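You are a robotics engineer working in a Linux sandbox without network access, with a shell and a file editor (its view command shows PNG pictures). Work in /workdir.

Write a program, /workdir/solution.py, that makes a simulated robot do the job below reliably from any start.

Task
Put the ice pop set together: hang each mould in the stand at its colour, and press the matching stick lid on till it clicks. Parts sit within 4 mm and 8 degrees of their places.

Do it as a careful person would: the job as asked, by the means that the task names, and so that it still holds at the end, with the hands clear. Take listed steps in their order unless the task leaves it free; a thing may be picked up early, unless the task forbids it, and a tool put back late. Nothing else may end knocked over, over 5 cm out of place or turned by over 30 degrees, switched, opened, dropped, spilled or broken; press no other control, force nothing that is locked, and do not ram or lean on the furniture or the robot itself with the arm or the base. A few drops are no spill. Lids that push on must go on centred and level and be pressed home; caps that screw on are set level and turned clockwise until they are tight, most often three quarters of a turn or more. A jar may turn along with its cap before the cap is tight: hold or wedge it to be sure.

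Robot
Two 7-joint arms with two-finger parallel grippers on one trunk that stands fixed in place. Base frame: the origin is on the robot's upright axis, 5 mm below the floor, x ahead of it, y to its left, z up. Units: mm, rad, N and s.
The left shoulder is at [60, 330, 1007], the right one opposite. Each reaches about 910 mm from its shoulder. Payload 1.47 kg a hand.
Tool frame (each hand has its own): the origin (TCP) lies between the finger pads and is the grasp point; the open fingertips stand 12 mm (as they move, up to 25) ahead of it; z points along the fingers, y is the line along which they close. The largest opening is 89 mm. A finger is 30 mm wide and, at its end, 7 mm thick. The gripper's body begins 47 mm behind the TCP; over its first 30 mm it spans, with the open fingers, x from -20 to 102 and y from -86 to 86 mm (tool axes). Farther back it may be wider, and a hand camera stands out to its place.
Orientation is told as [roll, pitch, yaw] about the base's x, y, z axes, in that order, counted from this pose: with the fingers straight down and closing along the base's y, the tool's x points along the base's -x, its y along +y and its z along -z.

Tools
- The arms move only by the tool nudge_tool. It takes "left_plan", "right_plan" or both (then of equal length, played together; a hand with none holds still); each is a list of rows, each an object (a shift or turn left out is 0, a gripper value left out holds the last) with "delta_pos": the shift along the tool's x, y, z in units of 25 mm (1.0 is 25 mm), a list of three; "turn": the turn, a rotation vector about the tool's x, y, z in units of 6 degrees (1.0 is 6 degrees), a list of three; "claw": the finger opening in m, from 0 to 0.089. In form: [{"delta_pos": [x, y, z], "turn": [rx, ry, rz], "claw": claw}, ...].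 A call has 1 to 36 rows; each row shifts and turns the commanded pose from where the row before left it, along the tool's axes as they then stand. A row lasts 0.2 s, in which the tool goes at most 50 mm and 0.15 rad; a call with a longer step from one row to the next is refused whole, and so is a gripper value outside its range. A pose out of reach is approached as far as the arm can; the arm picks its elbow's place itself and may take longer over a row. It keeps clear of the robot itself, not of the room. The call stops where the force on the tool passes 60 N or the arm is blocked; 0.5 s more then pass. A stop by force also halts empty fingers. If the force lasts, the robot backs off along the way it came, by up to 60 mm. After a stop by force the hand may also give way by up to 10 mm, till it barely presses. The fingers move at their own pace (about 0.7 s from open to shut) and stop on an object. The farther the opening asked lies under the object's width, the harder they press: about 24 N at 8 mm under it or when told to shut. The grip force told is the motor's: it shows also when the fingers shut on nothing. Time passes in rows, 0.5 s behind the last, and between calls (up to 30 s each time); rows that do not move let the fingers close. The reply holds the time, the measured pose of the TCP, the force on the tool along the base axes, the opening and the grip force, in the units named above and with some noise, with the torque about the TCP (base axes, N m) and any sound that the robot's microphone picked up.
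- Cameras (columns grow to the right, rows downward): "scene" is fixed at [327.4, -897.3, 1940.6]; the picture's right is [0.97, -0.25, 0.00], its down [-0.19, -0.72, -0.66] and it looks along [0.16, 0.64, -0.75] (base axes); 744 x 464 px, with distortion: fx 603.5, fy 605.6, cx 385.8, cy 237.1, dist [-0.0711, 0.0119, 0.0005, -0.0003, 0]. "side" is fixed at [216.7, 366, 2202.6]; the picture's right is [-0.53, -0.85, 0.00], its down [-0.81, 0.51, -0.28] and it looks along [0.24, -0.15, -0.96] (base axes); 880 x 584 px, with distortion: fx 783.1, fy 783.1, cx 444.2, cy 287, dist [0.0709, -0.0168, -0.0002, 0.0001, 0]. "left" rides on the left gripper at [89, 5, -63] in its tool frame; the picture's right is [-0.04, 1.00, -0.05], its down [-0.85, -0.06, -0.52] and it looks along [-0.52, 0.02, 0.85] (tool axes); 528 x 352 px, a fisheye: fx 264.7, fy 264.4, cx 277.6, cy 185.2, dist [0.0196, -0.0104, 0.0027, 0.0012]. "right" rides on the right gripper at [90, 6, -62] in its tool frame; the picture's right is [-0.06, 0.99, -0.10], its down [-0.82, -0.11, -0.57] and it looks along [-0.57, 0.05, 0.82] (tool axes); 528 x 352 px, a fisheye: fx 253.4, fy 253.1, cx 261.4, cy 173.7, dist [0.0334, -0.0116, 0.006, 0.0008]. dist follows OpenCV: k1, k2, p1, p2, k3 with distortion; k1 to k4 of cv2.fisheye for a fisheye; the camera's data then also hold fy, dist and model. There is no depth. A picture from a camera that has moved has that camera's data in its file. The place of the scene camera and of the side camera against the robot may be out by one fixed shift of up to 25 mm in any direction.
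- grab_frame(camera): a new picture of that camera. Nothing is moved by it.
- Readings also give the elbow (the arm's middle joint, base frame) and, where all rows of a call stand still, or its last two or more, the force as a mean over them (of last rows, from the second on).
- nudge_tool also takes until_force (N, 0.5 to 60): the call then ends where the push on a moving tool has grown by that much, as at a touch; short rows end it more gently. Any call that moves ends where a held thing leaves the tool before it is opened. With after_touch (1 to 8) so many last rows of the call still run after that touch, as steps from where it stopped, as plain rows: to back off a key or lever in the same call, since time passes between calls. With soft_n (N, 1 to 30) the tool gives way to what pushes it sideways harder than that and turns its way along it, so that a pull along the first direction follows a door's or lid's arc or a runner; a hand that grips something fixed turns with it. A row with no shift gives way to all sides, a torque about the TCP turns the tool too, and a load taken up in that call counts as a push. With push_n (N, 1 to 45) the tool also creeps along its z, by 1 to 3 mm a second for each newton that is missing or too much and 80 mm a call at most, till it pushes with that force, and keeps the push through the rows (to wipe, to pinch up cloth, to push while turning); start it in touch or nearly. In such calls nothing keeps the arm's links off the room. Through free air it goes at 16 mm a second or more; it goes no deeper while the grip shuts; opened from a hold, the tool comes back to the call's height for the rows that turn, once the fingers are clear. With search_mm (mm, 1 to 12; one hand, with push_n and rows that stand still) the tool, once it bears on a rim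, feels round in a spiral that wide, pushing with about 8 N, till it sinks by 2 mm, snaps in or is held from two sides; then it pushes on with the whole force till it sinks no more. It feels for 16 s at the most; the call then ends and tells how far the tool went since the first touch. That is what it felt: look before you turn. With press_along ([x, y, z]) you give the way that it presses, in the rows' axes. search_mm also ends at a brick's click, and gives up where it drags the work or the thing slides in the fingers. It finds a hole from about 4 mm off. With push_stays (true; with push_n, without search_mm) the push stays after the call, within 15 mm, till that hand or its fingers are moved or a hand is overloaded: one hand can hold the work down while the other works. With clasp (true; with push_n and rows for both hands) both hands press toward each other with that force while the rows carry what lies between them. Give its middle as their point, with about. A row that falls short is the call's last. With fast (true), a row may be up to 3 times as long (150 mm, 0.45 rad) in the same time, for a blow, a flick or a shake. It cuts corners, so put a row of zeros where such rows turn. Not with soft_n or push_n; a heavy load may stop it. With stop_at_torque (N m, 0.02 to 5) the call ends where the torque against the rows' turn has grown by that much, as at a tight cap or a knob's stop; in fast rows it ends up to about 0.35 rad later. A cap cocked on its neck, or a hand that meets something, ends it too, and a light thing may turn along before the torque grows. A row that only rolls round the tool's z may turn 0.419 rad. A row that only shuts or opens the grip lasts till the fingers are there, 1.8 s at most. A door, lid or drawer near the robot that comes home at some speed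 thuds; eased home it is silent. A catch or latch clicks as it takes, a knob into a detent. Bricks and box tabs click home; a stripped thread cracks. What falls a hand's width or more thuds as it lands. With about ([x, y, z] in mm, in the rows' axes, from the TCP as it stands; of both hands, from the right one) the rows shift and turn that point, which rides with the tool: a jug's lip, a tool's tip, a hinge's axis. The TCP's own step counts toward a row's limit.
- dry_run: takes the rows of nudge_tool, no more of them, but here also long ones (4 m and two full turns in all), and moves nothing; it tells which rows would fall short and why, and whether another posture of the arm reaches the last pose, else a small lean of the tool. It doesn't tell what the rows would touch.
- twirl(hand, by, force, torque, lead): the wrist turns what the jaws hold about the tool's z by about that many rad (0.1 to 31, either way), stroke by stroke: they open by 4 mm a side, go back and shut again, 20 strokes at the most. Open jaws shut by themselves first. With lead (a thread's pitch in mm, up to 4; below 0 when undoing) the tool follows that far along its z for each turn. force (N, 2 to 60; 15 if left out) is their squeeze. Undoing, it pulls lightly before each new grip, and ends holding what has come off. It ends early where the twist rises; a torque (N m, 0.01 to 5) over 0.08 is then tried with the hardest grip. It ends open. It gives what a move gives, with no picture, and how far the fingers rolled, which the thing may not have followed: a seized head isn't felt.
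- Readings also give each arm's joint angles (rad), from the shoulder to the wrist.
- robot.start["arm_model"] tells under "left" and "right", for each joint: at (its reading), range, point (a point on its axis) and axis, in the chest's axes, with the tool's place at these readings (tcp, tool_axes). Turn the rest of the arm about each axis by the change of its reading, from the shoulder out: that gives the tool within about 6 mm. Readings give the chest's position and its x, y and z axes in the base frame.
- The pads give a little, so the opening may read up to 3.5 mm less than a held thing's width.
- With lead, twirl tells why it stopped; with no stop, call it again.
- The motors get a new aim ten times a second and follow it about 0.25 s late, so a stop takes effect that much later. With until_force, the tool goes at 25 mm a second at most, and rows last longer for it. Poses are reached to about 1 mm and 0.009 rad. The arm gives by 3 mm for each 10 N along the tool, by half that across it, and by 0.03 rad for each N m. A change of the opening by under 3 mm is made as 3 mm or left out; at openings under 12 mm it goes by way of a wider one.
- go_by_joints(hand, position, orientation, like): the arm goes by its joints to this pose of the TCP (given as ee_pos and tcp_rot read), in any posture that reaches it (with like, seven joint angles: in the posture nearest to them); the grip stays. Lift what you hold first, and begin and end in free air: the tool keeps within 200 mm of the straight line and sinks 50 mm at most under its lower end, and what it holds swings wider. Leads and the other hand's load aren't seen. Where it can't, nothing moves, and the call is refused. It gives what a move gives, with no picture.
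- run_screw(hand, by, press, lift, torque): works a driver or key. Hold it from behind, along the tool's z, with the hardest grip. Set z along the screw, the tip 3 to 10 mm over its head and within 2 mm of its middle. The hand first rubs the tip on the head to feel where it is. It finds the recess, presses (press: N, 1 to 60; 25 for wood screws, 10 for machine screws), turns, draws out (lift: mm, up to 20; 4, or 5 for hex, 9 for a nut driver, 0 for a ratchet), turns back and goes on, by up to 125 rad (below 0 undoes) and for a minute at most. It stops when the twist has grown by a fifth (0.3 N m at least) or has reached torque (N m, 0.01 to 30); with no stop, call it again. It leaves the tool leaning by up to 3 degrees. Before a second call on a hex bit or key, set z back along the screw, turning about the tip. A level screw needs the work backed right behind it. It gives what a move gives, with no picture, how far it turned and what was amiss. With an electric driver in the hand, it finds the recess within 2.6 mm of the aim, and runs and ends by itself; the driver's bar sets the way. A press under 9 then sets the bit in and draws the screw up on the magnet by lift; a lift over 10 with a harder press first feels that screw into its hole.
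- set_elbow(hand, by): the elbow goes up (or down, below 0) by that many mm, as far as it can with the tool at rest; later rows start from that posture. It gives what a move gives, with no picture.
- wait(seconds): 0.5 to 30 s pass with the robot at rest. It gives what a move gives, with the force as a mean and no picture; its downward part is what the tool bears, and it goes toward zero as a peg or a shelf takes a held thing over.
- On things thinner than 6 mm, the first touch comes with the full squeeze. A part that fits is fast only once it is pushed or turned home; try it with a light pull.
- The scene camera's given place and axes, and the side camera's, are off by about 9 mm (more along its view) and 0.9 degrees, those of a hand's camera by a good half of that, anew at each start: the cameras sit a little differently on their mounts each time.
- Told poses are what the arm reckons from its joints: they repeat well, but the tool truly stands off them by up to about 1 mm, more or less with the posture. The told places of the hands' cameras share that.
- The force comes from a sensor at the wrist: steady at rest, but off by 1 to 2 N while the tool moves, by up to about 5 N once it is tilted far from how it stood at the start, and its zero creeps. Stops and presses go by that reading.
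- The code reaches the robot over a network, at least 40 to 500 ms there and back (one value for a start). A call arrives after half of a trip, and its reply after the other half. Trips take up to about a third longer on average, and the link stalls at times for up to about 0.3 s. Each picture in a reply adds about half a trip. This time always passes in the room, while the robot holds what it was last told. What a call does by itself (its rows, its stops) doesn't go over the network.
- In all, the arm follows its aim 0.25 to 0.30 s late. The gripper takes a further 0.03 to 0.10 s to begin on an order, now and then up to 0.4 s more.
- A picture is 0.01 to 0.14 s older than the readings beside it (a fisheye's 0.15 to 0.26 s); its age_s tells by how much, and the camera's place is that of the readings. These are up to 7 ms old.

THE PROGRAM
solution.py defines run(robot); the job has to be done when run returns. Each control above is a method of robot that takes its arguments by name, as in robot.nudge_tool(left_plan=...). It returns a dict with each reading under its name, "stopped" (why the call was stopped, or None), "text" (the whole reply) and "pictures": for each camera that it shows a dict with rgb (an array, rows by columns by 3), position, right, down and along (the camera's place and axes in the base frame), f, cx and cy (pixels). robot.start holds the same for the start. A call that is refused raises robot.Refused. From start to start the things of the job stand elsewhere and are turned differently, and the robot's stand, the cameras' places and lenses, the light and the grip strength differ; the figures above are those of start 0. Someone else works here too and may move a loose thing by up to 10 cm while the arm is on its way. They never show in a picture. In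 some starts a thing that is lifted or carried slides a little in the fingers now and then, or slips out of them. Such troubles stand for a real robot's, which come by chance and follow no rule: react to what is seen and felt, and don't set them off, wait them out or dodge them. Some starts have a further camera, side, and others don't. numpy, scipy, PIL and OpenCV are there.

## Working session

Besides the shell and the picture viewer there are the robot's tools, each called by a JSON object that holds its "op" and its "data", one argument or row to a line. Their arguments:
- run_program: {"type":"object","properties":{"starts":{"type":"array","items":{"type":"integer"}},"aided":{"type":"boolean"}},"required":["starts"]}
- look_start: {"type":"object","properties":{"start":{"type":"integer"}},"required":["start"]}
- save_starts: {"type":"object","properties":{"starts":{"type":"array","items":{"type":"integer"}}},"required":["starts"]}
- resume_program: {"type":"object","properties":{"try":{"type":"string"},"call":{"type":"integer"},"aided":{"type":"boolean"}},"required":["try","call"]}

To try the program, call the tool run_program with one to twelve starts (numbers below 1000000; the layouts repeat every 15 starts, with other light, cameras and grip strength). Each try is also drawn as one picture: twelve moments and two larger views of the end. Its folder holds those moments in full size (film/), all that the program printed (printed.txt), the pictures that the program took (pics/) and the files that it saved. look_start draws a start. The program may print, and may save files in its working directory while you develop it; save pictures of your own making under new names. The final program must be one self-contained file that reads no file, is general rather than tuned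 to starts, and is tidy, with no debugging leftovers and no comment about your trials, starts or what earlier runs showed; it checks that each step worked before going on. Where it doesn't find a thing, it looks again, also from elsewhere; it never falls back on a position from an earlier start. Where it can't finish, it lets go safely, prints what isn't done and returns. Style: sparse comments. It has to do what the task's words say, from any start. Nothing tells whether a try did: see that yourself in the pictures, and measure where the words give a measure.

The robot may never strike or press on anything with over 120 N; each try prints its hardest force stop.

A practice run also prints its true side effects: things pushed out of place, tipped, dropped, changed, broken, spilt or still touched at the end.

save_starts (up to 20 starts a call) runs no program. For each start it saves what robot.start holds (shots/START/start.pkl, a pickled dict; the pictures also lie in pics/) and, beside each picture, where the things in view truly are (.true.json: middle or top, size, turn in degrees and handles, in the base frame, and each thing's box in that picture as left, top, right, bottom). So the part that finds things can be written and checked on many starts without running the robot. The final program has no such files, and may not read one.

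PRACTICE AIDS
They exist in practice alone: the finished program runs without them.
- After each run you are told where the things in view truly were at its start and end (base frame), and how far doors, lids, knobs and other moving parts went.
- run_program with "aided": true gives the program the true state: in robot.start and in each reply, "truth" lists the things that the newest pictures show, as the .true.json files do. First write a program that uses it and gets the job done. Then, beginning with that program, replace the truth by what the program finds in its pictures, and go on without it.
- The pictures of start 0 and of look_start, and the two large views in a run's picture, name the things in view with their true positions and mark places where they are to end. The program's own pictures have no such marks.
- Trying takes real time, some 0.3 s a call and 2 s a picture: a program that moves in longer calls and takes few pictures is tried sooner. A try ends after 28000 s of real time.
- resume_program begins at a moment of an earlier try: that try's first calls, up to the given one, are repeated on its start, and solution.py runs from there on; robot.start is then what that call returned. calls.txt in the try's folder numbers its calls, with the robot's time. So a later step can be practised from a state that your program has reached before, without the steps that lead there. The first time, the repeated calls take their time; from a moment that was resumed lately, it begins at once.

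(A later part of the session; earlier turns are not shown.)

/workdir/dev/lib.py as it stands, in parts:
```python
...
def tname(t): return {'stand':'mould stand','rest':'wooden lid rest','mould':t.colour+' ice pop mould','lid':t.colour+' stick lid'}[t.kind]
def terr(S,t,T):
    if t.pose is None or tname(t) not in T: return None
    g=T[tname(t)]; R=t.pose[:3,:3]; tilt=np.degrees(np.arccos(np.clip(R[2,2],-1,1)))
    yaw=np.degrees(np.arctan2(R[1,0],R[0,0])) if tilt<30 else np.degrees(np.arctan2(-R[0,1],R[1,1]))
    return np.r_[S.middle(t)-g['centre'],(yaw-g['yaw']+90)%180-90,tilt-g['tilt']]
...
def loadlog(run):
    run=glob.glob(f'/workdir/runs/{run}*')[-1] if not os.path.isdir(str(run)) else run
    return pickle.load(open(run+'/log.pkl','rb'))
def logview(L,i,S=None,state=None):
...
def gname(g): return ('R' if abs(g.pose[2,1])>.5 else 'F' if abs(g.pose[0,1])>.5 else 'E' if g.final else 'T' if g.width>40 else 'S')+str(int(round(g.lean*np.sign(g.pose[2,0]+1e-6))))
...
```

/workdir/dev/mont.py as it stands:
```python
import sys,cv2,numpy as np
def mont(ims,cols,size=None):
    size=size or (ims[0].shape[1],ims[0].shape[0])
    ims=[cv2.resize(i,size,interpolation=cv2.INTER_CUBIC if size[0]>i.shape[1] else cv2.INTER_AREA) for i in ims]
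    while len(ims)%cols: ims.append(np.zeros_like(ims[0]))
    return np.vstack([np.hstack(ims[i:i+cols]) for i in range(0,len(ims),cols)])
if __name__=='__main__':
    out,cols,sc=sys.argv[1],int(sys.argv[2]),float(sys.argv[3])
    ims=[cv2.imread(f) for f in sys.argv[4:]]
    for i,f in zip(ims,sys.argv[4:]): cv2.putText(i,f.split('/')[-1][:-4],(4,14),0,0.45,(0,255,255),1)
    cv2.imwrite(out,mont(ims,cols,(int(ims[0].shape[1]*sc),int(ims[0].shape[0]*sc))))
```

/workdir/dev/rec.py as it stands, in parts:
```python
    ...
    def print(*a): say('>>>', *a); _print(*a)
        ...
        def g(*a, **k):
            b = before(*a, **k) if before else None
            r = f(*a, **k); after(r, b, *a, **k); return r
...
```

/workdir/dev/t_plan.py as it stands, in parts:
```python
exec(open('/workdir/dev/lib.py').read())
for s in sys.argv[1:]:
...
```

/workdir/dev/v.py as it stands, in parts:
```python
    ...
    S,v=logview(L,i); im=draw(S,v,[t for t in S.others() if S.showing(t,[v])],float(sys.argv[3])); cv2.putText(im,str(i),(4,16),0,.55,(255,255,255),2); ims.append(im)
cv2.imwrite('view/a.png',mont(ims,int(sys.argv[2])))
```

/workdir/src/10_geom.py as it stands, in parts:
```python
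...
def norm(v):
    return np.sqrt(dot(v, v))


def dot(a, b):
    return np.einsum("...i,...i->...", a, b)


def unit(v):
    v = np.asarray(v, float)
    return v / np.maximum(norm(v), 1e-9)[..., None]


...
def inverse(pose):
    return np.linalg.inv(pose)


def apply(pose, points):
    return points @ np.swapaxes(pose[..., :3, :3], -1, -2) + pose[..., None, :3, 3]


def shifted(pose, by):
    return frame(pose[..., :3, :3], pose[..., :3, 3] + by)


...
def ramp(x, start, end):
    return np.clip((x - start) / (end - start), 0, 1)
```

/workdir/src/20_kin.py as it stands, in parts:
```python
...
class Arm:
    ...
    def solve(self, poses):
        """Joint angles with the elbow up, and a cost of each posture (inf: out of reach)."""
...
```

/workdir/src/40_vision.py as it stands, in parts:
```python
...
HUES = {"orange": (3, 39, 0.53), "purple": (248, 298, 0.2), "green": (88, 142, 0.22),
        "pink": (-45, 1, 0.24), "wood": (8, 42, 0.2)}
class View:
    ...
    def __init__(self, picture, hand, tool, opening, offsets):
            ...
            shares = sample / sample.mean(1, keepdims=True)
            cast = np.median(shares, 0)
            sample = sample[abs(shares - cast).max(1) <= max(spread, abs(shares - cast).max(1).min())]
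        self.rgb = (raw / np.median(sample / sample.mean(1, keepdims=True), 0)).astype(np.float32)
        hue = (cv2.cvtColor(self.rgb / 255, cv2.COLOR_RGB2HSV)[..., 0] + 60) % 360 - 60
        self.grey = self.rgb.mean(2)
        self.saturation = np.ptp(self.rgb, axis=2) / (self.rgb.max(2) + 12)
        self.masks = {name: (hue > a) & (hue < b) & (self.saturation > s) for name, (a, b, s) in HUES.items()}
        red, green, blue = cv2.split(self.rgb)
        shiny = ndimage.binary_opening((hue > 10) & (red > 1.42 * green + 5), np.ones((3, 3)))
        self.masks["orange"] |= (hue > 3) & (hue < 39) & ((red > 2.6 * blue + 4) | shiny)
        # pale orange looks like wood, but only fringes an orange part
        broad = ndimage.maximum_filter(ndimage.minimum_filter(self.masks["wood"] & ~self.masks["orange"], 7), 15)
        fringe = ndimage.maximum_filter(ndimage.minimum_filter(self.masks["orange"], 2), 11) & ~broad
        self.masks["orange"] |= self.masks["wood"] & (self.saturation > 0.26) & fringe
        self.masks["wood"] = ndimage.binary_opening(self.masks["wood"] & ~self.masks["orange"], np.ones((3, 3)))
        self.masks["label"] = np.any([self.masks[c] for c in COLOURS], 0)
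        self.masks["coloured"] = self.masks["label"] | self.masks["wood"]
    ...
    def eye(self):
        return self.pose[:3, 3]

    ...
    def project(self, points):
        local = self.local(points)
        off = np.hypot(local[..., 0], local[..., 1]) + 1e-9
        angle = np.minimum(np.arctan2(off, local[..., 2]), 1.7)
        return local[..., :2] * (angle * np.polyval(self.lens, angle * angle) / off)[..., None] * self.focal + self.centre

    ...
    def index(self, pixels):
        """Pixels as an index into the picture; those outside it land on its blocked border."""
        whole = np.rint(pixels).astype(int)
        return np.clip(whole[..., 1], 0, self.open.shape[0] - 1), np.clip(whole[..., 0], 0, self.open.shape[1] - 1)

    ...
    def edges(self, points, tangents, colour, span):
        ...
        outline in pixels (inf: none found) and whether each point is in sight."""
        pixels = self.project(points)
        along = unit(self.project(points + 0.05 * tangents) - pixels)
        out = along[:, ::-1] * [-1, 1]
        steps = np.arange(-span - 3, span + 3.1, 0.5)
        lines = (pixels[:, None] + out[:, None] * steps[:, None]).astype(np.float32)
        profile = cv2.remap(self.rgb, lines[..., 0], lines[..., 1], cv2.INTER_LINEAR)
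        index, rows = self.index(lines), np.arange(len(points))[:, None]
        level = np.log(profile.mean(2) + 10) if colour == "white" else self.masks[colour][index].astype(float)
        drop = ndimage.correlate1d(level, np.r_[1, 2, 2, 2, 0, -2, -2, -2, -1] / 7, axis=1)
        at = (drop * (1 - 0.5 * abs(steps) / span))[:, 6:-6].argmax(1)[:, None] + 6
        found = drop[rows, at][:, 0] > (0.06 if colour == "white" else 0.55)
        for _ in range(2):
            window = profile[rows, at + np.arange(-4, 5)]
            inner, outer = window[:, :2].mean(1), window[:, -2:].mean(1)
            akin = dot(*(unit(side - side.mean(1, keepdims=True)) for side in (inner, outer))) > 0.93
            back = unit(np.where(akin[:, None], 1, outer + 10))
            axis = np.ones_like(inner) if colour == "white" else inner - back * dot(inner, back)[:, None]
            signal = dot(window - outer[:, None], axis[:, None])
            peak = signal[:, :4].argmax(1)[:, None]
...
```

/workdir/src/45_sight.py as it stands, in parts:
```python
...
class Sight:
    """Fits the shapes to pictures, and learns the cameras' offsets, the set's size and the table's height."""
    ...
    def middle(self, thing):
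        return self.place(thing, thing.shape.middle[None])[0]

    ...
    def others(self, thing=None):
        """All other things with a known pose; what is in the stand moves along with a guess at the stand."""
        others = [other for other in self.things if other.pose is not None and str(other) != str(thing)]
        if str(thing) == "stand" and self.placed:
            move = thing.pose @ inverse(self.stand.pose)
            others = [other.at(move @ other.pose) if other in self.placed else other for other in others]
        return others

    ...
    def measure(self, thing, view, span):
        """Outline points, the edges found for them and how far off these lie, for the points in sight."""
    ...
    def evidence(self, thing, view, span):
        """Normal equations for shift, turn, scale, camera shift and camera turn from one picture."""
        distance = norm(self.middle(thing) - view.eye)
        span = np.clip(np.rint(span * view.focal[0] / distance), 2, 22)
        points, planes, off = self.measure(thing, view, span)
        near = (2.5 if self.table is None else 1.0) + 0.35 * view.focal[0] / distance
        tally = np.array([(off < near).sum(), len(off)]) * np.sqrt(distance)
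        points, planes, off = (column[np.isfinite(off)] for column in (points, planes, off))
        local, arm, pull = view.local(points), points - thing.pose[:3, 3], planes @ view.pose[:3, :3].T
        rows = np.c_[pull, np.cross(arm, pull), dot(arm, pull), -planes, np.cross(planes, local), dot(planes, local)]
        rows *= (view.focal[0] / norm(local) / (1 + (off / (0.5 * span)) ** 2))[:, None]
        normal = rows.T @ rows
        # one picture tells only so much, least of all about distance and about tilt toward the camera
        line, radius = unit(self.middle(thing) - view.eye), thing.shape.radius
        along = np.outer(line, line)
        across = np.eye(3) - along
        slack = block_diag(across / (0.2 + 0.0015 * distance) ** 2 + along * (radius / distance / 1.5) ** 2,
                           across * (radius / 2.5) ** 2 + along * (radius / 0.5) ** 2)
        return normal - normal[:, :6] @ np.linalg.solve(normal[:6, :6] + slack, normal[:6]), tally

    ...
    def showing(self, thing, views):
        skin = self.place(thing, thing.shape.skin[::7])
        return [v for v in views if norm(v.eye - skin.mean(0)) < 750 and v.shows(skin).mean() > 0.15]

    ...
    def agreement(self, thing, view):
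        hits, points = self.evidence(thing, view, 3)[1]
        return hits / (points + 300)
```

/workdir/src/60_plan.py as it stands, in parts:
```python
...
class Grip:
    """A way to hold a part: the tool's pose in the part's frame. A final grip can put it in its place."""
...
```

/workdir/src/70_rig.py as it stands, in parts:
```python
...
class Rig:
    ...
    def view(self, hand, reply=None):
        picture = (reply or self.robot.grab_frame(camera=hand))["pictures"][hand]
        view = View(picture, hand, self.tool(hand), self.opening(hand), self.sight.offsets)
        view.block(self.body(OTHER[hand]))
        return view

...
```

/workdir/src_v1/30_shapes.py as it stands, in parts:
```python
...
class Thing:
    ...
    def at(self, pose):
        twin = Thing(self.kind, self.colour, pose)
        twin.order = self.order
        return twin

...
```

```bash
cd /workdir; cat > dev/g.sh <<'EOF'
#!/bin/sh
# usage: g.sh run before  -> context before each setback
grep -B${2:-8} -A${3:-0} '>>> [^A]' /workdir/runs/$1*/log.txt | cut -c1-${4:-200}
EOF
chmod +x dev/g.sh; dev/g.sh 009_start111 5 2; echo; dev/g.sh 009_start0 14 3; echo; dev/g.sh 009_start106 12 1
```

```text
[87 p24 t162] hang True [ 0.9 -0.   1.4 -0.1 -0.2 -0.2] [ 0.4 -0.1  0. ]
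[91 p26 t165] seated purple mould True 0.83 [ 0.4 -0.2 -0.3 -0.4  0.3 -0.5]
[102 p29 t184] FIND green mould [833.7 254.6 772.1] tilt 1 m0.50 err[-2.3  0.6  1.1  3.   1.2]
[114 p33 t206] FIND green mould [834.4 254.6 772.9] tilt 0 m0.87 err[-1.6  0.6  1.9  1.3  0.4]
[123 p36 t221] FIND green mould [833.1 254.7 772.7] tilt 1 m0.51 err[-2.9  0.7  1.7  3.2  1.1]
[123 p36 t221] >>> Setback: the green mould is nowhere to be seen.
[132 p39 t238] FIND green mould [833.3 255.1 772. ] tilt 1 m0.53 err[-2.7  1.1  1.   3.5  1. ]
[132 p39 t238] locate green mould [833.9 255.5 771.7] tilt 0 m0.63 err[-2.1  1.5  0.7  3.   0. ]

[64 p18 t132]      green mould [768.7 396.9 788.7] tilt 0 m0.91 err[ 0.7 -0.1  0.7  0.7  0. ]
[64 p18 t132]      pink mould [557.  459.8 789.1] tilt 0 m0.93 err[ 1.  -0.2  1.1  0.4  0. ]
[64 p18 t132]      orange lid [ 616.  -203.4  812.6] tilt 0 m0.76 err[-0.   0.6  0.6 -2.2  0. ]
[64 p18 t132]      purple lid [ 616.5 -147.3  812.4] tilt 0 m0.91 err[ 0.5 -0.3  0.4 -0.5  0. ]
[64 p18 t132]      green lid [ 603.  -359.7  761.9] tilt 77 m0.81 err[ 0.  -0.7  1.9 -0.1 -1.1]
[64 p18 t132]      pink lid [617.1 -90.9 812. ] tilt 0 m0.83 err[1.1 0.1 0.  0.4 0. ]
[70 p20 t142] locate orange mould [569.7 275.7 788.8] tilt 0 m0.92 err[ 0.7 -1.3  0.8  0.1  0. ]
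[70 p20 t142] ROUTE orange mould 1.3 [('left', 'E30', 'goal')]
[73 p21 t146] confirm orange mould True 0.98 [0.5 0.  0.1 0.  0.  0. ] err[ 0.6 -0.9  0.9  0.1  0. ]
[76 p21 t153] closed 51.2 [ 0.2 -0.1 -0.2]
[78 p22 t155] inspect 1 True  [(0.79, 163)] [-0.4 -0.1 -0.1  0.   0.1  0. ] err[-0.4 -1.1  0.6  0.1  0.1]
[84 p24 t166] inspect 2 False  [(0.45, 163), (0.69, 284)] [ 0. -0.  0. -0. -0. -0.] err[-0.2 -0.7 -0.2  0.5  0.3]
[92 p26 t179] inspect 2 True  [(0.17, 161), (0.74, 284)] [ 1.5  0.7  2.2  0.3 -0.7 -0.5] err[-0.4 -1.5  1.2 -0.   0.9]
[92 p26 t179] confirm stand True 0.94 [-0.2 -0.7 -0.  -0.  -0.   0.1] err[ 0.4 -0.6  0.8 -0.4  0. ]
[94 p26 t184] >>> Setback: the orange mould slipped out of the left hand.
[102 p28 t196] FIND orange mould [804.8 184.  826.1] tilt 101 m0.31 err[-13.2  55.   29.1 -45.5 100.9]
[102 p28 t196] locate purple mould [685.8 296.8 789.1] tilt 0 m0.92 err[-0.2 -0.2  1.1 -1.2  0. ]
[102 p28 t196] ROUTE purple mould 0.9 [('left', 'F-40', 'goal')]
--
[239 p69 t448] FIND orange mould [817.9 126.9 797.5] tilt 0 m0.78 err[-0.1 -2.1  0.5  0.6  0.5]
[239 p69 t448] locate orange mould [817.9 126.9 797.5] tilt 0 m0.78 err[-0.1 -2.1  0.5  0.6  0.5]
[247 p71 t464] FIND stand [735.8  95.5 783.6] tilt 0 m0.46 err[  1.8 -17.5   0.6 -11.9   0. ]
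[247 p71 t464] locate orange lid [ 615.7 -203.8  812.5] tilt 0 m0.82 err[-0.3  0.2  0.5  0.2  0. ]
[247 p71 t464] ROUTE orange lid 1.3 [('left', 'E30', 'goal')]
[252 p72 t475] confirm orange lid True 0.83 [-0.8  0.2  0.   0.   0.   0.1] err[-0.5 -0.6  0.6  0.3  0. ]
[255 p72 t481] closed 22.1 [ 0.2 -0.1 -0.2]
[257 p73 t486] inspect 1 True  [(0.72, 153)] [-0.3  0.  -2.2  0.   0.4  0. ] err[-0.2 -1.2 -2.   0.4  0.4]
[263 p75 t496] inspect 2 True RETAKEN [(0.56, 149), (0.34, 282)] [ 1.7  0.5  4.2 -0.1 -4.7 -1.3] err[-1.8 -1.2  1.8 -1.1  3.8]
[263 p75 t496] confirm stand True 0.92 [-0.5 -0.1  0.   0.   0.   0.3] err[ 0.2 -0.4  0.7 -0.6  0. ]
[266 p77 t499] inspect 2 False  [(0.59, 149), (0.15, 285)] [-0. -0.  0. -0. -0. -0.] err[-1.9 -1.4  1.5 -1.3 -4.8]
[274 p79 t511] inspect 2 False  [(0.56, 150), (0.15, 287)] [-0. -0.  0. -0. -0. -0.] err[-1.6 -1.4  0.7 -0.8 -3.7]
[282 p81 t524] inspect 2 False  [(0.59, 149), (0.16, 285)] [-0. -0.  0. -0. -0. -0.] err[-1.4 -1.8  0.6 -1.4 -4.8]
[290 p83 t537] inspect 2 False  [(0.59, 149), (0.18, 286)] [-0. -0.  0. -0. -0. -0.] err[-1.4 -1.7  1.4 -1.4 -4.8]
[292 p83 t543] >>> Setback: the orange lid did not go into its place.
[296 p83 t548] heard thud
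[303 p86 t559] FIND stand [733.2 113.2 783.5] tilt 0 m0.67 err[-0.8  0.2  0.5 -0.5  0. ]
[303 p86 t559] FIND orange lid [664.2 277.1 766.2] tilt 110 m0.91 err[ 0.2 -0.9 -0.8 -0.6  1. ]
[303 p86 t559] FIND stand [733.2 117.8 783.6] tilt 0 m0.47 err[-0.8  4.8  0.6  2.6  0. ]
[309 p88 t570] locate orange lid [664.1 277.2 766.6] tilt 110 m0.91 err[ 0.1 -0.8 -0.4  0.2  1.5]
[309 p88 t570] locate orange lid [664.1 277.2 766.6] tilt 110 m0.91 err[ 0.1 -0.8 -0.4  0.2  1.5]
[309 p88 t570] ROUTE orange lid 9.0 [('left', 'T-110', 'table')]
[312 p89 t576] confirm orange lid True 0.79 [ 0.2 -0.2 -0.4 -0.6 -0.  -0.4] err[ 0.5 -0.4 -0.4  0.9  1.4]
[315 p89 t583] closed 58.5 [ 0.2  0.2 -0.4]
[317 p90 t586] inspect 1 True  [(0.64, 114)] [ 0.3  0.7  2.   0.2 -1.5  0.5] err[-1.2 -1.6 -0.8  3.6 -0.1]
[320 p91 t590] inspect 1 True RETAKEN [(0.68, 115)] [ 0.3 -0.2  1.   0.2 -0.5 -0. ] err[-0.3 -2.8 -0.6  1.1 -0.8]
[330 p93 t607] FIND stand [732.8 120.5 783.7] tilt 0 m0.56 err[-1.2  7.5  0.7  0.2  0. ]
[330 p93 t607] locate orange lid [681.  408.1 759.8] tilt 78 m0.88 err[-0.  -0.9 -0.2 -0.3 -0. ]
[330 p93 t607] ROUTE orange lid 1.8 [('left', 'E40', 'goal')]
[333 p94 t615] confirm orange lid True 0.98 [ 0.3  0.   0.4 -0.9  0.   0.5] err[-0.1 -1.4 -0.4  0.7 -0. ]
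[336 p94 t620] closed 22.1 [0.3 0.1 0.5]
[338 p95 t623] inspect 1 True  [(0.61, 156)] [ 0.   0.7 -2.5 -0.   1.8  0.2] err[ 0.8  0.4 -1.9 -0.3 -1.8]
[340 p95 t626] >>> Setback: the orange lid slipped out of the left hand.
[348 p97 t640] FIND stand [735.6 104.6 783.8] tilt 0 m0.47 err[ 1.6 -8.4  0.8 -2.9  0. ]
[348 p97 t640] locate purple lid [ 616.3 -147.2  812.8] tilt 0 m0.78 err[ 0.3 -0.2  0.8  0.1  0. ]
[348 p97 t640] ROUTE purple lid 0.6 [('left', 'E20', 'goal')]

[163 p46 t298] confirm orange mould True 0.9 [ 0.6 -0.7  0.1 -0.  -0.  -0.5] err[-0.   0.8  0.5 -0.5  0. ]
[166 p46 t303] closed 27.3 [-0.3 -0.1  0.5]
[168 p47 t306] inspect 1 True  [(0.86, 143)] [-0.4 -0.3 -0.3 -0.5 -0.4 -0.3] err[ 0.8  0.1  0.4 -0.8  0.6]
[174 p49 t313] inspect 2 True  [(0.86, 143), (0.45, 372)] [ 0.2 -0.   0.3  0.  -0.2 -0.3] err[ 0.4  0.6  1.3 -1.  -0.6]
[174 p49 t313] confirm stand True 0.88 [ 0.5  0.4 -0.   0.   0.  -0. ] err[0.5 0.5 1.2 0.3 0. ]
[177 p49 t321] hang True [-0.6  0.2  0.5 -0.1 -0.   0.2] [0.5 0.1 0.9]
[181 p51 t324] seated orange mould True 0.72 [ 0.3  0.2  0.7  0.  -0.   1.3]
[189 p53 t338] FIND stand [820.9 159.6 788.2] tilt 0 m0.44 err[-1.1 -1.4  1.2  2.4  0. ]
[189 p53 t338] locate pink lid [609.3 -99.3 817.5] tilt 0 m0.88 err[0.3 0.7 0.5 0.8 0. ]
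[189 p53 t338] ROUTE pink lid 7.5 [('left', 'E50', 'goal')]
[191 p53 t345] tight path left [  1.5 118.2  76.4] [88.   1.5]
[194 p54 t350] confirm pink lid True 0.98 [0.1 0.9 0.  0.  0.  0. ] err[-0.4  0.2  0.5  0.9  0. ]
[197 p54 t355] >>> Setback: the fingers met something on their way to the pink lid.
[197 p54 t355] tight path left [  1.  118.3  74.9] [ 1. 88.]
[205 p56 t368] FIND stand [822.6 161.2 788.2] tilt 0 m0.52 err[0.6 0.2 1.2 0.5 0. ]
[205 p56 t368] locate pink lid [609.3 -99.7 817.6] tilt 0 m0.84 err[0.3 0.3 0.6 0.9 0. ]
[205 p56 t368] ROUTE pink lid 7.1 [('left', 'E50', 'goal')]
[207 p56 t375] tight path left [  1.7 118.3  76.4] [88.   1.7]
[210 p57 t380] confirm pink lid True 0.98 [ 0.2  0.1 -0.   0.   0.  -0.5] err[0.1 0.4 0.5 0.4 0. ]
[213 p57 t385] >>> Setback: the fingers met something on their way to the pink lid.
[213 p57 t385] tight path left [  1.3 118.4  76.7] [ 1.3 88. ]
--
[311 p78 t543] inspect 2 True  [(0.4, 146), (0.57, 221)] [-0.1 -0.2  0.3 -0.2 -0.2  0.3] err[ 1.  -0.7  0.3  0.2 -0.8]
[311 p78 t543] confirm stand True 0.9 [0.  0.3 0.  0.  0.  0. ] err[0.1 0.9 1.3 0.2 0. ]
[315 p80 t548] inspect 2 False  [(0.11, 146), (0.25, 257)] [ 0. -0.  0.  0.  0. -0.] err[ 0.7 -0.3  0.1  0.3 -0.7]
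[324 p82 t563] inspect 2 True  [(0.52, 146), (0.55, 218)] [ 0.   0.1  0.4 -0.4 -0.9 -0.3] err[ 0.9 -0.   0.7 -0.  -0.4]
[324 p82 t563] confirm stand True 0.92 [ 0.1 -0.1 -0.  -0.   0.  -0. ] err[0.1 0.8 1.3 0.2 0. ]
[328 p84 t568] inspect 2 False  [(0.13, 146), (0.25, 256)] [-0.  0.  0. -0.  0. -0.] err[0.1 0.1 0.5 0.5 0.3]
[337 p86 t583] inspect 2 True  [(0.5, 146), (0.67, 220)] [ 0.1  0.4  0.3 -0.  -0.4 -0.1] err[-0.1 -0.6  0.3 -0.2 -0.3]
[337 p86 t583] confirm stand True 0.92 [-0.3 -0.1 -0.   0.  -0.   0. ] err[-0.2  0.8  1.3  0.2  0. ]
[341 p88 t588] inspect 2 False  [(0.16, 145), (0.27, 257)] [-0.  0.  0.  0.  0. -0.] err[ 0.4 -0.2  0.4  0.2  0.3]
[350 p90 t603] inspect 2 True  [(0.59, 146), (0.49, 220)] [-0.1 -0.2 -0.1  0.1  0.3 -0.7] err[-0.1 -0.5  1.3 -0.5 -0.1]
[350 p90 t603] confirm stand True 0.92 [ 0.1 -0.1 -0.  -0.   0.  -0. ] err[-0.1  0.7  1.2  0.2  0. ]
[354 p92 t609] inspect 2 False  [(0.17, 146), (0.25, 256)] [ 0. -0.  0.  0.  0.  0.] err[ 0.5 -0.5  0.3 -1.   0.2]
[357 p92 t617] >>> Setback: the orange lid did not go into its place.
[368 p94 t633] locate orange lid [497.2 297.9 803.2] tilt 1 m0.87 err[ 0.2 -0.1  0.2  0.2  0.7]
--
[564 p139 t915] confirm stand True 0.95 [-0.1 -0.3 -0.  -0.   0.   0. ] err[ 0.2 -0.5  1.2  0.4  0. ]
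[568 p141 t920] inspect 2 True RETAKEN [(0.54, 155), (0.35, 322)] [  1.   -0.8   0.1  -3.  -12.5 -15.4] err[-1.3 -0.2  0.8 -0.2  2.9]
[568 p141 t920] confirm stand True 0.96 [-0.2 -0.5 -0.  -0.   0.  -0. ] err[-0.3 -0.8  1.2  0.4  0. ]
[577 p143 t935] inspect 2 True  [(0.66, 155), (0.34, 284)] [-1.2 -0.3 -0.4 -0.5  9.4  0.3] err[ 0.6 -1.9  0.7  0.   3.3]
[577 p143 t935] confirm stand True 0.94 [ 0.3  0.8  0.1  0.  -0.   0. ] err[ 0.4 -0.2  1.2  0.4  0. ]
[580 p145 t937] inspect 2 False  [(0.51, 155), (0.29, 285)] [ 0.  0.  0. -0.  0.  0.] err[ 0.3 -1.7  0.   0.1 -5.7]
[588 p147 t949] inspect 2 True RETAKEN [(0.0, 155), (0.48, 286)] [ 1.3  1.1  0.6  1.   1.7 13.7] err[-0.7 -2.3  1.4 13.8 -4.1]
[588 p147 t949] confirm stand True 0.91 [-0.   0.2 -0.   0.   0.   0. ] err[ 0.5 -0.1  1.2  0.4  0. ]
[591 p149 t952] inspect 2 True  [(0.22, 154), (0.6, 285)] [-2.3  0.8  0.   0.8  0.9 -2. ] err[ 0.3 -3.5  0.9 11.9 -6.8]
[591 p149 t952] confirm stand True 0.94 [-0.1 -0.  -0.  -0.   0.  -0. ] err[ 0.4 -0.   1.2  0.4  0. ]
[595 p151 t958] inspect 2 True RETAKEN [(0.53, 156), (0.41, 322)] [  0.9  -1.9  -2.   -1.5  -0.1 -13.5] err[ 0.8 -1.2 -0.7 -2.2 -7.4]
[595 p151 t958] confirm stand True 0.95 [-0.2 -0.2 -0.  -0.   0.  -0.1] err[ 0.1 -0.1  1.1  0.4  0. ]
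[598 p151 t966] >>> Setback: the purple lid did not go into its place.
[612 p154 t989] FIND purple lid [467.5 214.6 764. ] tilt 78 m0.94 err[ 0.5  0.6  0.  -0.3 -0. ]
```

```bash
cd /workdir && cat > dev/c.py <<'EOF'
# usage: c.py cols px mm  run:thing:pic,pic ...   (thing like orm/pul/st/re) -> view/a.png ; green=hit, red=miss
exec(open('/workdir/dev/lib.py').read())
cols,px,mm=map(int,sys.argv[1:4]); ims=[]
for a in sys.argv[4:]:
    run,name,ps=a.split(':'); L=loadlog(run)
    for i in map(int,ps.split(',')):
        S,v=logview(L,i); t=short(S,name); c=S.middle(t)
        u=v.project(c); k=px/2/(mm*v.focal[0]/norm(c-v.eye)); M=np.array([[k,0,px/2-k*u[0]],[0,k,px/2-k*u[1]]])
        im=np.clip(v.rgb[...,::-1]*1.15,0,255).astype(np.uint8); im[~v.open,0]=120; im=cv2.warpAffine(im,M,(px,px))
        if t.kind!='stand':
            m=cv2.warpAffine(v.masks[t.colour].astype(np.uint8)*255,M,(px,px))>127; im[m&~ndimage.binary_erosion(m)]=(255,255,0)
        d=norm(c-v.eye); pts,_,off=S.measure(t,v,np.clip(np.rint(3*v.focal[0]/d),2,22))
        for q,o in zip(v.project(pts),off): cv2.circle(im,tuple(np.rint(M@np.r_[q,1]).astype(int)),1,(0,255,0) if o<1+.35*v.focal[0]/d else (0,255,255) if np.isfinite(o) else (0,0,255),-1)
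        cv2.putText(im,f'{run[9:]}:{i} {d:.0f} {S.agreement(t,v):.2f}',(4,14),0,.5,(255,255,255),2); ims.append(im)
cv2.imwrite('view/a.png',mont(ims,cols))
EOF
cat >> dev/lib.py <<'EOF'
def short(S,name): return next(t for t in S.things if (t.kind[:2] if t.kind in('stand','rest') else t.colour[:2]+t.kind[0])==name)
EOF
python3 dev/c.py 5 300 75 009_start111:grm:27,28,29 009_start0:orm:23,25 009_start0:orl:76,77 009_start106:orl:77,79,80 009_start106:pul:140,141,144,145,146
```

```text
(no output)
```

View /workdir/view/a.png

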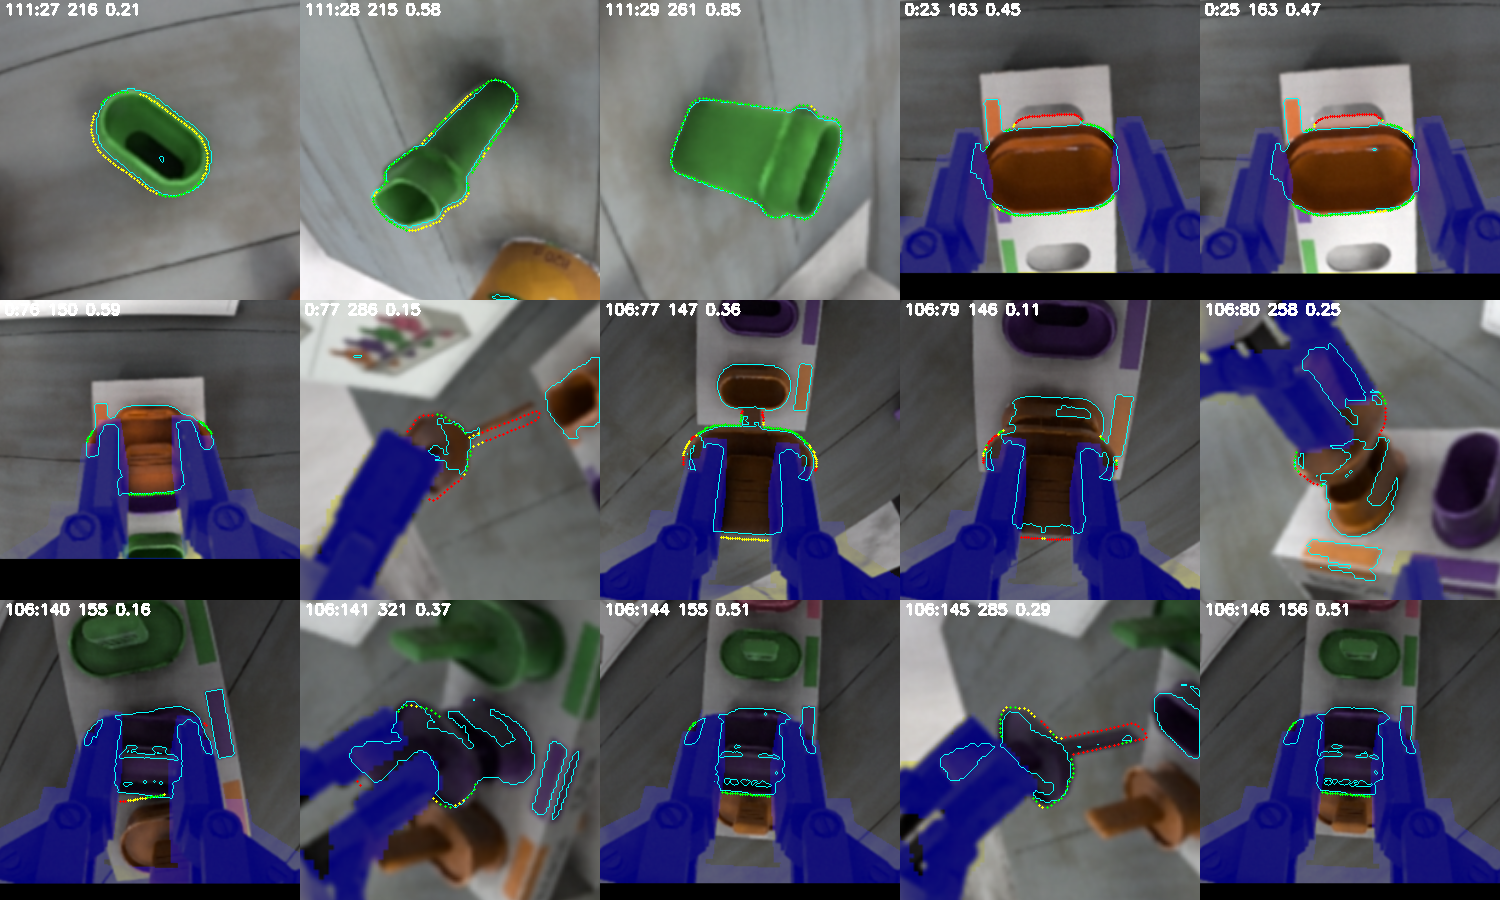

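```bash
cd /workdir && grep -h survey runs/009*/log.txt; grep -h "locate .* mould" runs/009*/log.txt | cut -c1-120; python3 dev/c.py 3 450 60 009_start0:orm:22,23,24
```

```text
[64 p18 t132] survey scale 246.1 table 745.7 [745.0, 821.0] [-3.2 -0.6 -2.2  0.7 -0.1  0.5] [-2.9  1.7  0.2  0.2  0.2 -0.1]
[64 p18 t126] survey scale 251.2 table 749.3 [748.0, 826.0] [ 3.9  2.5 -5.3 -0.1 -0.4 -0.1] [-1.   0.1  0.8 -0.6 -0.1 -0.2]
[64 p18 t124] survey scale 231.1 table 730.8 [730.0, 802.0] [ 1.2 -2.2 -1.5 -0.   0.2 -0. ] [ 0.1 -3.7 -1.4  0.1  0.3  0.4]
[70 p20 t142] locate orange mould [569.7 275.7 788.8] tilt 0 m0.92 err[ 0.7 -1.3  0.8  0.1  0. ]
[102 p28 t196] locate purple mould [685.8 296.8 789.1] tilt 0 m0.92 err[-0.2 -0.2  1.1 -1.2  0. ]
[138 p40 t263] locate green mould [768.4 396.7 789.2] tilt 0 m0.93 err[ 0.4 -0.3  1.2 -0.1  0. ]
[167 p48 t311] locate pink mould [557.5 458.6 788.8] tilt 0 m0.91 err[ 1.5 -1.4  0.8  0.1  0. ]
[227 p65 t427] locate orange mould [817.2 123.2 794. ] tilt 16 m0.66 err[-0.8 -5.8 -3.  -4.7 16.4]
[239 p69 t448] locate orange mould [817.9 126.9 797.5] tilt 0 m0.78 err[-0.1 -2.1  0.5  0.6  0.5]
[70 p20 t136] locate pink mould [698.6 308.8 793.5] tilt 0 m0.93 err[-0.4  0.8  0.5 -0.4  0. ]
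[102 p29 t191] locate green mould [639.5 495.7 793.8] tilt 0 m0.83 err[ 0.5  0.7  0.8 -0.2  0. ]
[131 p37 t242] locate purple mould [485.7 408.9 793.5] tilt 0 m0.90 err[ 1.7  0.9  0.5 -1.   0. ]
[160 p45 t292] locate orange mould [567.5 241.  793.5] tilt 0 m0.83 err[ 0.5 -0.   0.5 -0.   0. ]
[70 p20 t135] locate purple mould [701.6 287.8 771.6] tilt 0 m0.87 err[-0.4 -0.2  0.6  0.1  0. ]
[132 p39 t238] locate green mould [833.9 255.5 771.7] tilt 0 m0.63 err[-2.1  1.5  0.7  3.   0. ]
[161 p47 t285] locate orange mould [720.3 176.  771.4] tilt 0 m0.89 err[-0.7  0.   0.4 -0.2  0. ]
[190 p55 t326] locate pink mould [552.6 196.7 771.6] tilt 0 m0.92 err[-0.4 -0.3  0.6  0.3  0. ]
```

View /workdir/view/a.png

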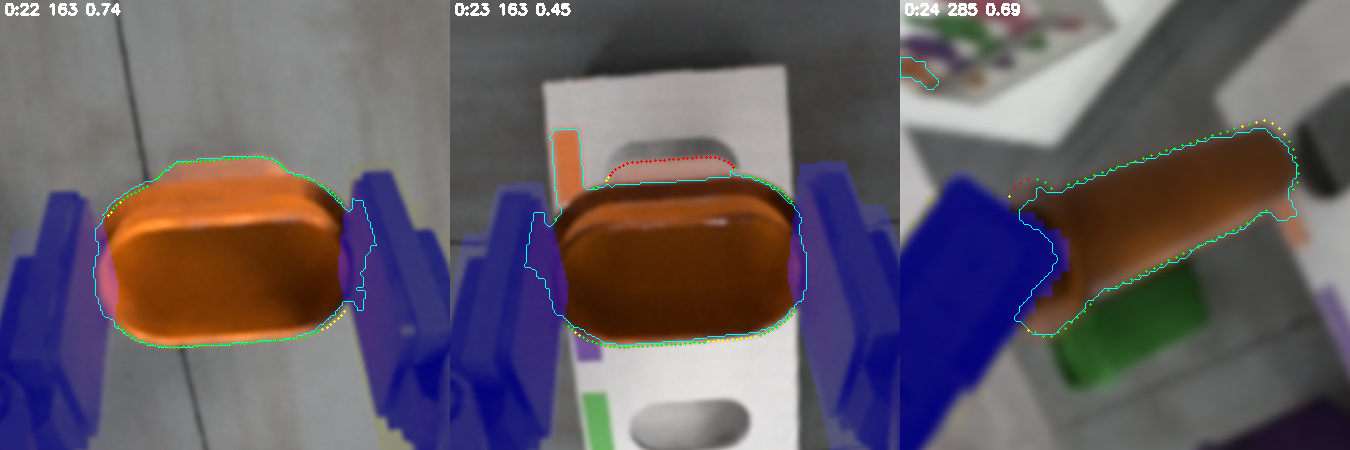

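```bash
cd /workdir && cat > dev/slides.py <<'EOF'
exec(open('/workdir/dev/lib.py').read())
np.set_printoptions(precision=0)
for run in sys.argv[1:]:
    L=loadlog(run); prev=None; S=Sight(); print('\n==',run,end='')
    for i,e in enumerate(L['pics'],1):
        if e['hand'] in e['loads']:
            name,pose,taken,w=e['loads'][e['hand']]; t=next(t for t in S.things if str(t)==name); g=e['truth'][tname(t)]
            c=apply(inverse(e['tool']),np.array([g['centre']]))[0]
            if prev is None or prev[0]!=(name,e['hand']) or i-prev[2]>6:
                prev=[(name,e['hand']),pose,i]; print('\n',name,gname(Grip(inverse(pose),w,final=w>18 and w<54)),end=' ')
            prev[2]=i; nom=apply(prev[1],t.shape.middle[None]*e['cal'][1])[0]; tilt=np.degrees(np.arccos(np.clip((e['tool']@prev[1])[2,2],-1,1)))
            print(f"p{i}{np.rint(c-nom).astype(int)}{g['tilt']-tilt:+.0f}",end=' ')
EOF
python3 dev/slides.py 009_start0 009_start106 | cut -c1-260
```

```text
== 009_start0
 orange mould E30 p22[-1 -1  0]-0 p23[ 1 -1  0]-0 p25[ 0 -1 -1]-0 
 purple mould F-40 p30[0 1 1]-0 p31[2 0 0]+1 p33[1 0 0]+0 p35[2 0 0]-0 
 green mould F30 p42[-1 -1  0]-0 p43[-1  0  0]+0 
 pink mould F-10 p50[-1  0  1]+1 p51[-1  0  0]+1 p53[-2 -1  0]-2 p54[-1 -1  1]-1 p55[-2 -1  1]+1 p57[-1 -1  1]-2 p58[-2 -1  2]-0 p59[-2 -1  2]-0 
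 orange lid E30 p73[-1  0  0]-0 p74[0 0 0]+1 p76[0 0 0]+1 p78[ 0 -1 -1]-0 p80[ 0 -1 -1]+1 p82[ 0 -1 -1]+1 
 orange lid T-110 p90[0 0 0]-1 p91[0 1 0]-1 p95[-29   1  32]+6 
 purple lid E20 p99[-1 -1  0]-0 p100[ 0 -1  2]+1 p102[ 0 -1  2]+0 p104[-1 -1  2]+0 
 green lid E80 p109[ 1 -1  0]+0 p110[0 0 0]+0 p114[11  0 18]-40 p116[ 9 -1 21]-42 p118[10  0 22]-43 
 pink lid F10 p122[-2 -1  0]-0 p123[-2 -1  0]-1 p125[-3 -2  0]+0 
 orange lid R-90 p133[ 1 -1  0]-0 p134[0 0 0]-0 p138[-47   6  26]-12 p139[-45   6  26]-87 p141[-46   6  26]-90 p143[-45   7  26]-90 
== 009_start106
 pink mould E50 p22[0 2 2]-0 p23[0 1 2]-1 
 green mould E40 p31[-1  1  0]-0 p32[-1  0  0]+0 
 purple mould E-40 p39[0 0 1]-0 p40[2 0 1]+1 
 orange mould F-20 p47[1 0 1]-0 p48[ 1 -1  1]+0 
 green lid E-70 p61[0 0 1]+1 p62[-1  0  1]+1 
 green lid E40 p66[1 0 0]-1 p67[1 1 0]-1 p69[0 0 0]-0 
 orange lid E10 p74[0 1 1]-0 p75[0 0 1]-0 p77[0 0 0]-0 p79[0 0 0]-0 p81[0 1 0]+0 p83[0 0 0]-0 p85[0 0 1]+0 p87[0 1 0]-0 p89[0 0 1]+0 p91[0 0 0]-0 p96[16 -1  0]-31 p97[16  1  0]-29 p99[16  1  0]-31 
 pink lid E50 p104[0 0 1]-0 p105[0 0 1]-0 p107[0 0 1]-0 
 purple lid R-90 p124[-1  0  0]-0 p125[-1 -1  0]-1 p129[ 7  6 22]-12 p130[ 7  6 22]-87 p132[ 6  5 22]-88 p134[ 7  6 22]-86 p136[ 7  6 22]-86 p138[ 7  6 22]-87 p140[ 7  6 21]-85 p142[ 7  7 22]-88 p144[ 7  6 21]-88 p146[ 6  6 22]-87 p148[ 7  6 22]-86 p150[ 7  6 
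 purple lid E40 p158[ 0 -1  0]-0 p159[-1  0  0]-0 p161[ 0 -1  0]-0 p163[ 0 -1 -1]-0 p165[0 0 0]-0 p167[0 0 0]-0 
```

```bash
cd /workdir && cat > dev/t_edge.py <<'EOF'
exec(open('/workdir/dev/lib.py').read())
R=np.random.default_rng(0); out={}
def share(S,t,v):
    h,n=S.evidence(t,v,2)[1]; return h/max(n,1),n
for run in sys.argv[1:]:
    L=loadlog(run)
    for i in range(19,len(L['pics'])):
        S,v=logview(L,i); T=L['pics'][i-1]['truth']; held=[l[0] for l in L['pics'][i-1]['loads'].values()]
        for t in S.others():
            e=terr(S,t,T)
            if e is None or abs(e[:3]).max()>2.5 or abs(e[4])>3 or norm(S.middle(t)-v.eye)>380 or not S.showing(t,[v]): continue
            s,n=share(S,t,v)
            if n<200: continue
            a=R.uniform(0,6.3); d=10*np.array([np.cos(a),np.sin(a),0]) if t.kind!='stand' else 20*t.pose[:3,0]
            out.setdefault((t.kind,'held' if str(t) in held else 'placed' if t in S.placed else t.colour=='orange'),[]).append((s,share(S,t.at(shifted(t.pose,d)),v)[0],run,i,str(t)))
for k,x in sorted(out.items(),key=str):
    a=np.array([y[:2] for y in x]); print(k,len(x),'true',np.percentile(a[:,0],[3,10,25,50]),'off',np.percentile(a[:,1],[50,90,97]),[f'{y[2][9:]}:{y[3]}{y[4][:2]}' for y in sorted(x)[:3]])
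EOF
export OMP_NUM_THREADS=1; python3 dev/t_edge.py 009_start0 009_start106 009_start111; python3 - <<'EOF'
p='src/45_sight.py'; s=open(p).read()
old=s[s.index("        distance = norm(self.middle(thing) - view.eye)\n        span"):s.index("        slack = block_diag(")]
new='''        line, radius = self.middle(thing) - view.eye, thing.shape.radius
        distance, along = norm(line), np.outer(unit(line), unit(line))
        across, zoom = np.eye(3) - along, view.focal[0] / distance
        points, planes, off = self.measure(thing, view, np.clip(np.rint((span + 1) * zoom), 2, 22))
        points, planes = points[np.isfinite(off)], planes[np.isfinite(off)]
        local, arm, pull = view.local(points), points - thing.pose[:3, 3], planes @ view.pose[:3, :3].T
        rows = np.c_[pull, np.cross(arm, pull), dot(arm, pull), -planes, np.cross(planes, local), dot(planes, local)]
        rows *= view.focal[0] / norm(local)[:, None]
        miss = rows[:, -1]
        for _ in range(3):
            weighted = rows / (1 + (miss[:, None] / max(0.5 * span * zoom, 1)) ** 2)
            normal = weighted.T @ weighted
            shift = np.linalg.solve(across @ normal[:3, :3] @ across + 4 * zoom ** 2 * np.eye(3), across @ normal[:3, -1])
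            miss = rows[:, -1] - rows[:, :3] @ shift / max(1, norm(shift) / min(distance / 130, 2))
        tally = np.array([(abs(miss) < (2.5 if self.table is None else 0.9) + 0.35 * zoom).sum(), len(off)]) * np.sqrt(distance)
        # one picture tells only so much, least of all about distance and about tilt toward the camera
'''
s=s.replace(old,new); open(p,'w').write(s)
EOF
echo; python3 dev/t_edge.py 009_start0 009_start106 009_start111; python3 - <<'EOF'
p='src/40_vision.py'; s=open(p).read()
s=s.replace('''        red, green, blue = cv2.split(self.rgb)
''','''        self.hue = hue
        red, green, blue = cv2.split(self.rgb)
''')
s=s.replace('''        level = np.log(profile.mean(2) + 10) if colour == "white" else self.masks[colour][index].astype(float)
''','''        if colour == "white":
            level = 5 * np.log(profile.mean(2) + 10)
        else:
            first, last, _ = HUES[colour]
            tinted = ramp(self.hue[index], first - 12, first) * ramp(self.hue[index], last + 12, last)
            level = 0.4 * self.masks[colour][index] + 2.5 * np.minimum(self.saturation[index], 0.3) * tinted
''')
s=s.replace('''found = drop[rows, at][:, 0] > (0.06 if colour == "white" else 0.55)''','''found = drop[rows, at][:, 0] > 0.22''')
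open(p,'w').write(s)
EOF
echo; python3 dev/t_edge.py 009_start0 009_start106 009_start111
```

```text
('lid', 'held') 87 true [0.2  0.29 0.47 0.71] off [0.04 0.19 0.41] ['106:79or', '106:98or', '0:116gr']
('lid', 'placed') 233 true [0.44 0.67 0.84 0.92] off [0.06 0.23 0.48] ['106:140or', '106:170or', '0:122gr']
('lid', False) 134 true [0.56 0.71 0.79 0.87] off [0.07 0.19 0.3 ] ['0:72pu', '0:98pi', '111:52pu']
('lid', True) 50 true [0.31 0.35 0.57 0.75] off [0.06 0.14 0.21] ['106:63or', '106:72or', '106:71or']
('mould', 'held') 47 true [0.26 0.48 0.63 0.83] off [0.03 0.21 0.28] ['111:41gr', '106:22pi', '0:32pu']
('mould', 'placed') 452 true [0.14 0.35 0.52 0.71] off [0.06 0.22 0.34] ['0:68pi', '0:122or', '106:54or']
('mould', False) 103 true [0.43 0.63 0.78 0.9 ] off [0.05 0.22 0.31] ['111:27gr', '106:35gr', '106:43pu']
('mould', True) 41 true [0.6  0.75 0.83 0.96] off [0.06 0.23 0.31] ['111:28or', '111:27or', '111:53or']
('rest', False) 136 true [0.41 0.67 0.78 0.9 ] off [0.04 0.35 0.56] ['106:65re', '106:62re', '111:81re']
('stand', False) 226 true [0.47 0.66 0.83 0.92] off [0.38 0.6  0.78] ['106:124st', '106:21st', '0:54st']

('lid', 'held') 87 true [0.2  0.27 0.53 0.8 ] off [0.05 0.35 0.61] ['106:98or', '0:116gr', '106:83or']
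('lid', 'placed') 233 true [0.7  0.84 0.89 0.95] off [0.07 0.3  0.54] ['106:154or', '0:122gr', '106:169pu']
('lid', False) 134 true [0.69 0.76 0.86 0.93] off [0.07 0.22 0.39] ['111:52pu', '0:58pi', '0:73pi']
('lid', True) 50 true [0.42 0.56 0.68 0.8 ] off [0.06 0.19 0.29] ['106:70or', '106:59or', '106:68or']
('mould', 'held') 47 true [0.46 0.65 0.8  0.92] off [0.04 0.25 0.3 ] ['106:41pu', '0:32pu', '0:34pu']
('mould', 'placed') 452 true [0.21 0.42 0.59 0.8 ] off [0.06 0.25 0.41] ['0:122or', '106:54or', '106:57or']
('mould', False) 103 true [0.77 0.84 0.96 0.99] off [0.05 0.25 0.44] ['0:46gr', '0:38pu', '0:37pu']
('mould', True) 41 true [0.83 0.87 0.91 1.  ] off [0.07 0.23 0.3 ] ['111:53or', '106:45or', '106:21or']
('rest', False) 136 true [0.59 0.71 0.83 0.92] off [0.09 0.51 0.65] ['106:62re', '111:63re', '106:106re']
('stand', False) 226 true [0.65 0.79 0.89 0.94] off [0.38 0.61 0.77] ['106:65st', '106:66st', '0:58st']

('lid', 'held') 87 true [0.39 0.52 0.7  0.88] off [0.05 0.43 0.72] ['0:116gr', '0:100pu', '106:79or']
('lid', 'placed') 233 true [0.75 0.86 0.92 0.96] off [0.07 0.31 0.55] ['106:154or', '0:122gr', '111:85or']
('lid', False) 134 true [0.67 0.76 0.86 0.93] off [0.08 0.23 0.4 ] ['111:52pu', '0:58pi', '111:86pi']
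('lid', True) 50 true [0.51 0.59 0.68 0.83] off [0.07 0.22 0.35] ['0:72or', '106:70or', '106:68or']
('mould', 'held') 47 true [0.58 0.69 0.85 0.93] off [0.05 0.24 0.3 ] ['0:32pu', '0:34pu', '111:41gr']
('mould', 'placed') 452 true [0.4  0.58 0.7  0.88] off [0.08 0.28 0.43] ['0:122or', '106:121or', '106:124or']
('mould', False) 103 true [0.77 0.88 0.97 1.  ] off [0.05 0.26 0.55] ['0:46gr', '0:38pu', '0:37pu']
('mould', True) 41 true [0.9  0.98 0.99 1.  ] off [0.07 0.24 0.35] ['111:52or', '106:37or', '111:53or']
('rest', False) 136 true [0.71 0.82 0.88 0.97] off [0.13 0.55 0.65] ['106:62re', '106:65re', '106:106re']
('stand', False) 226 true [0.67 0.81 0.91 0.96] off [0.4  0.61 0.78] ['0:58st', '106:66st', '0:54st']
```

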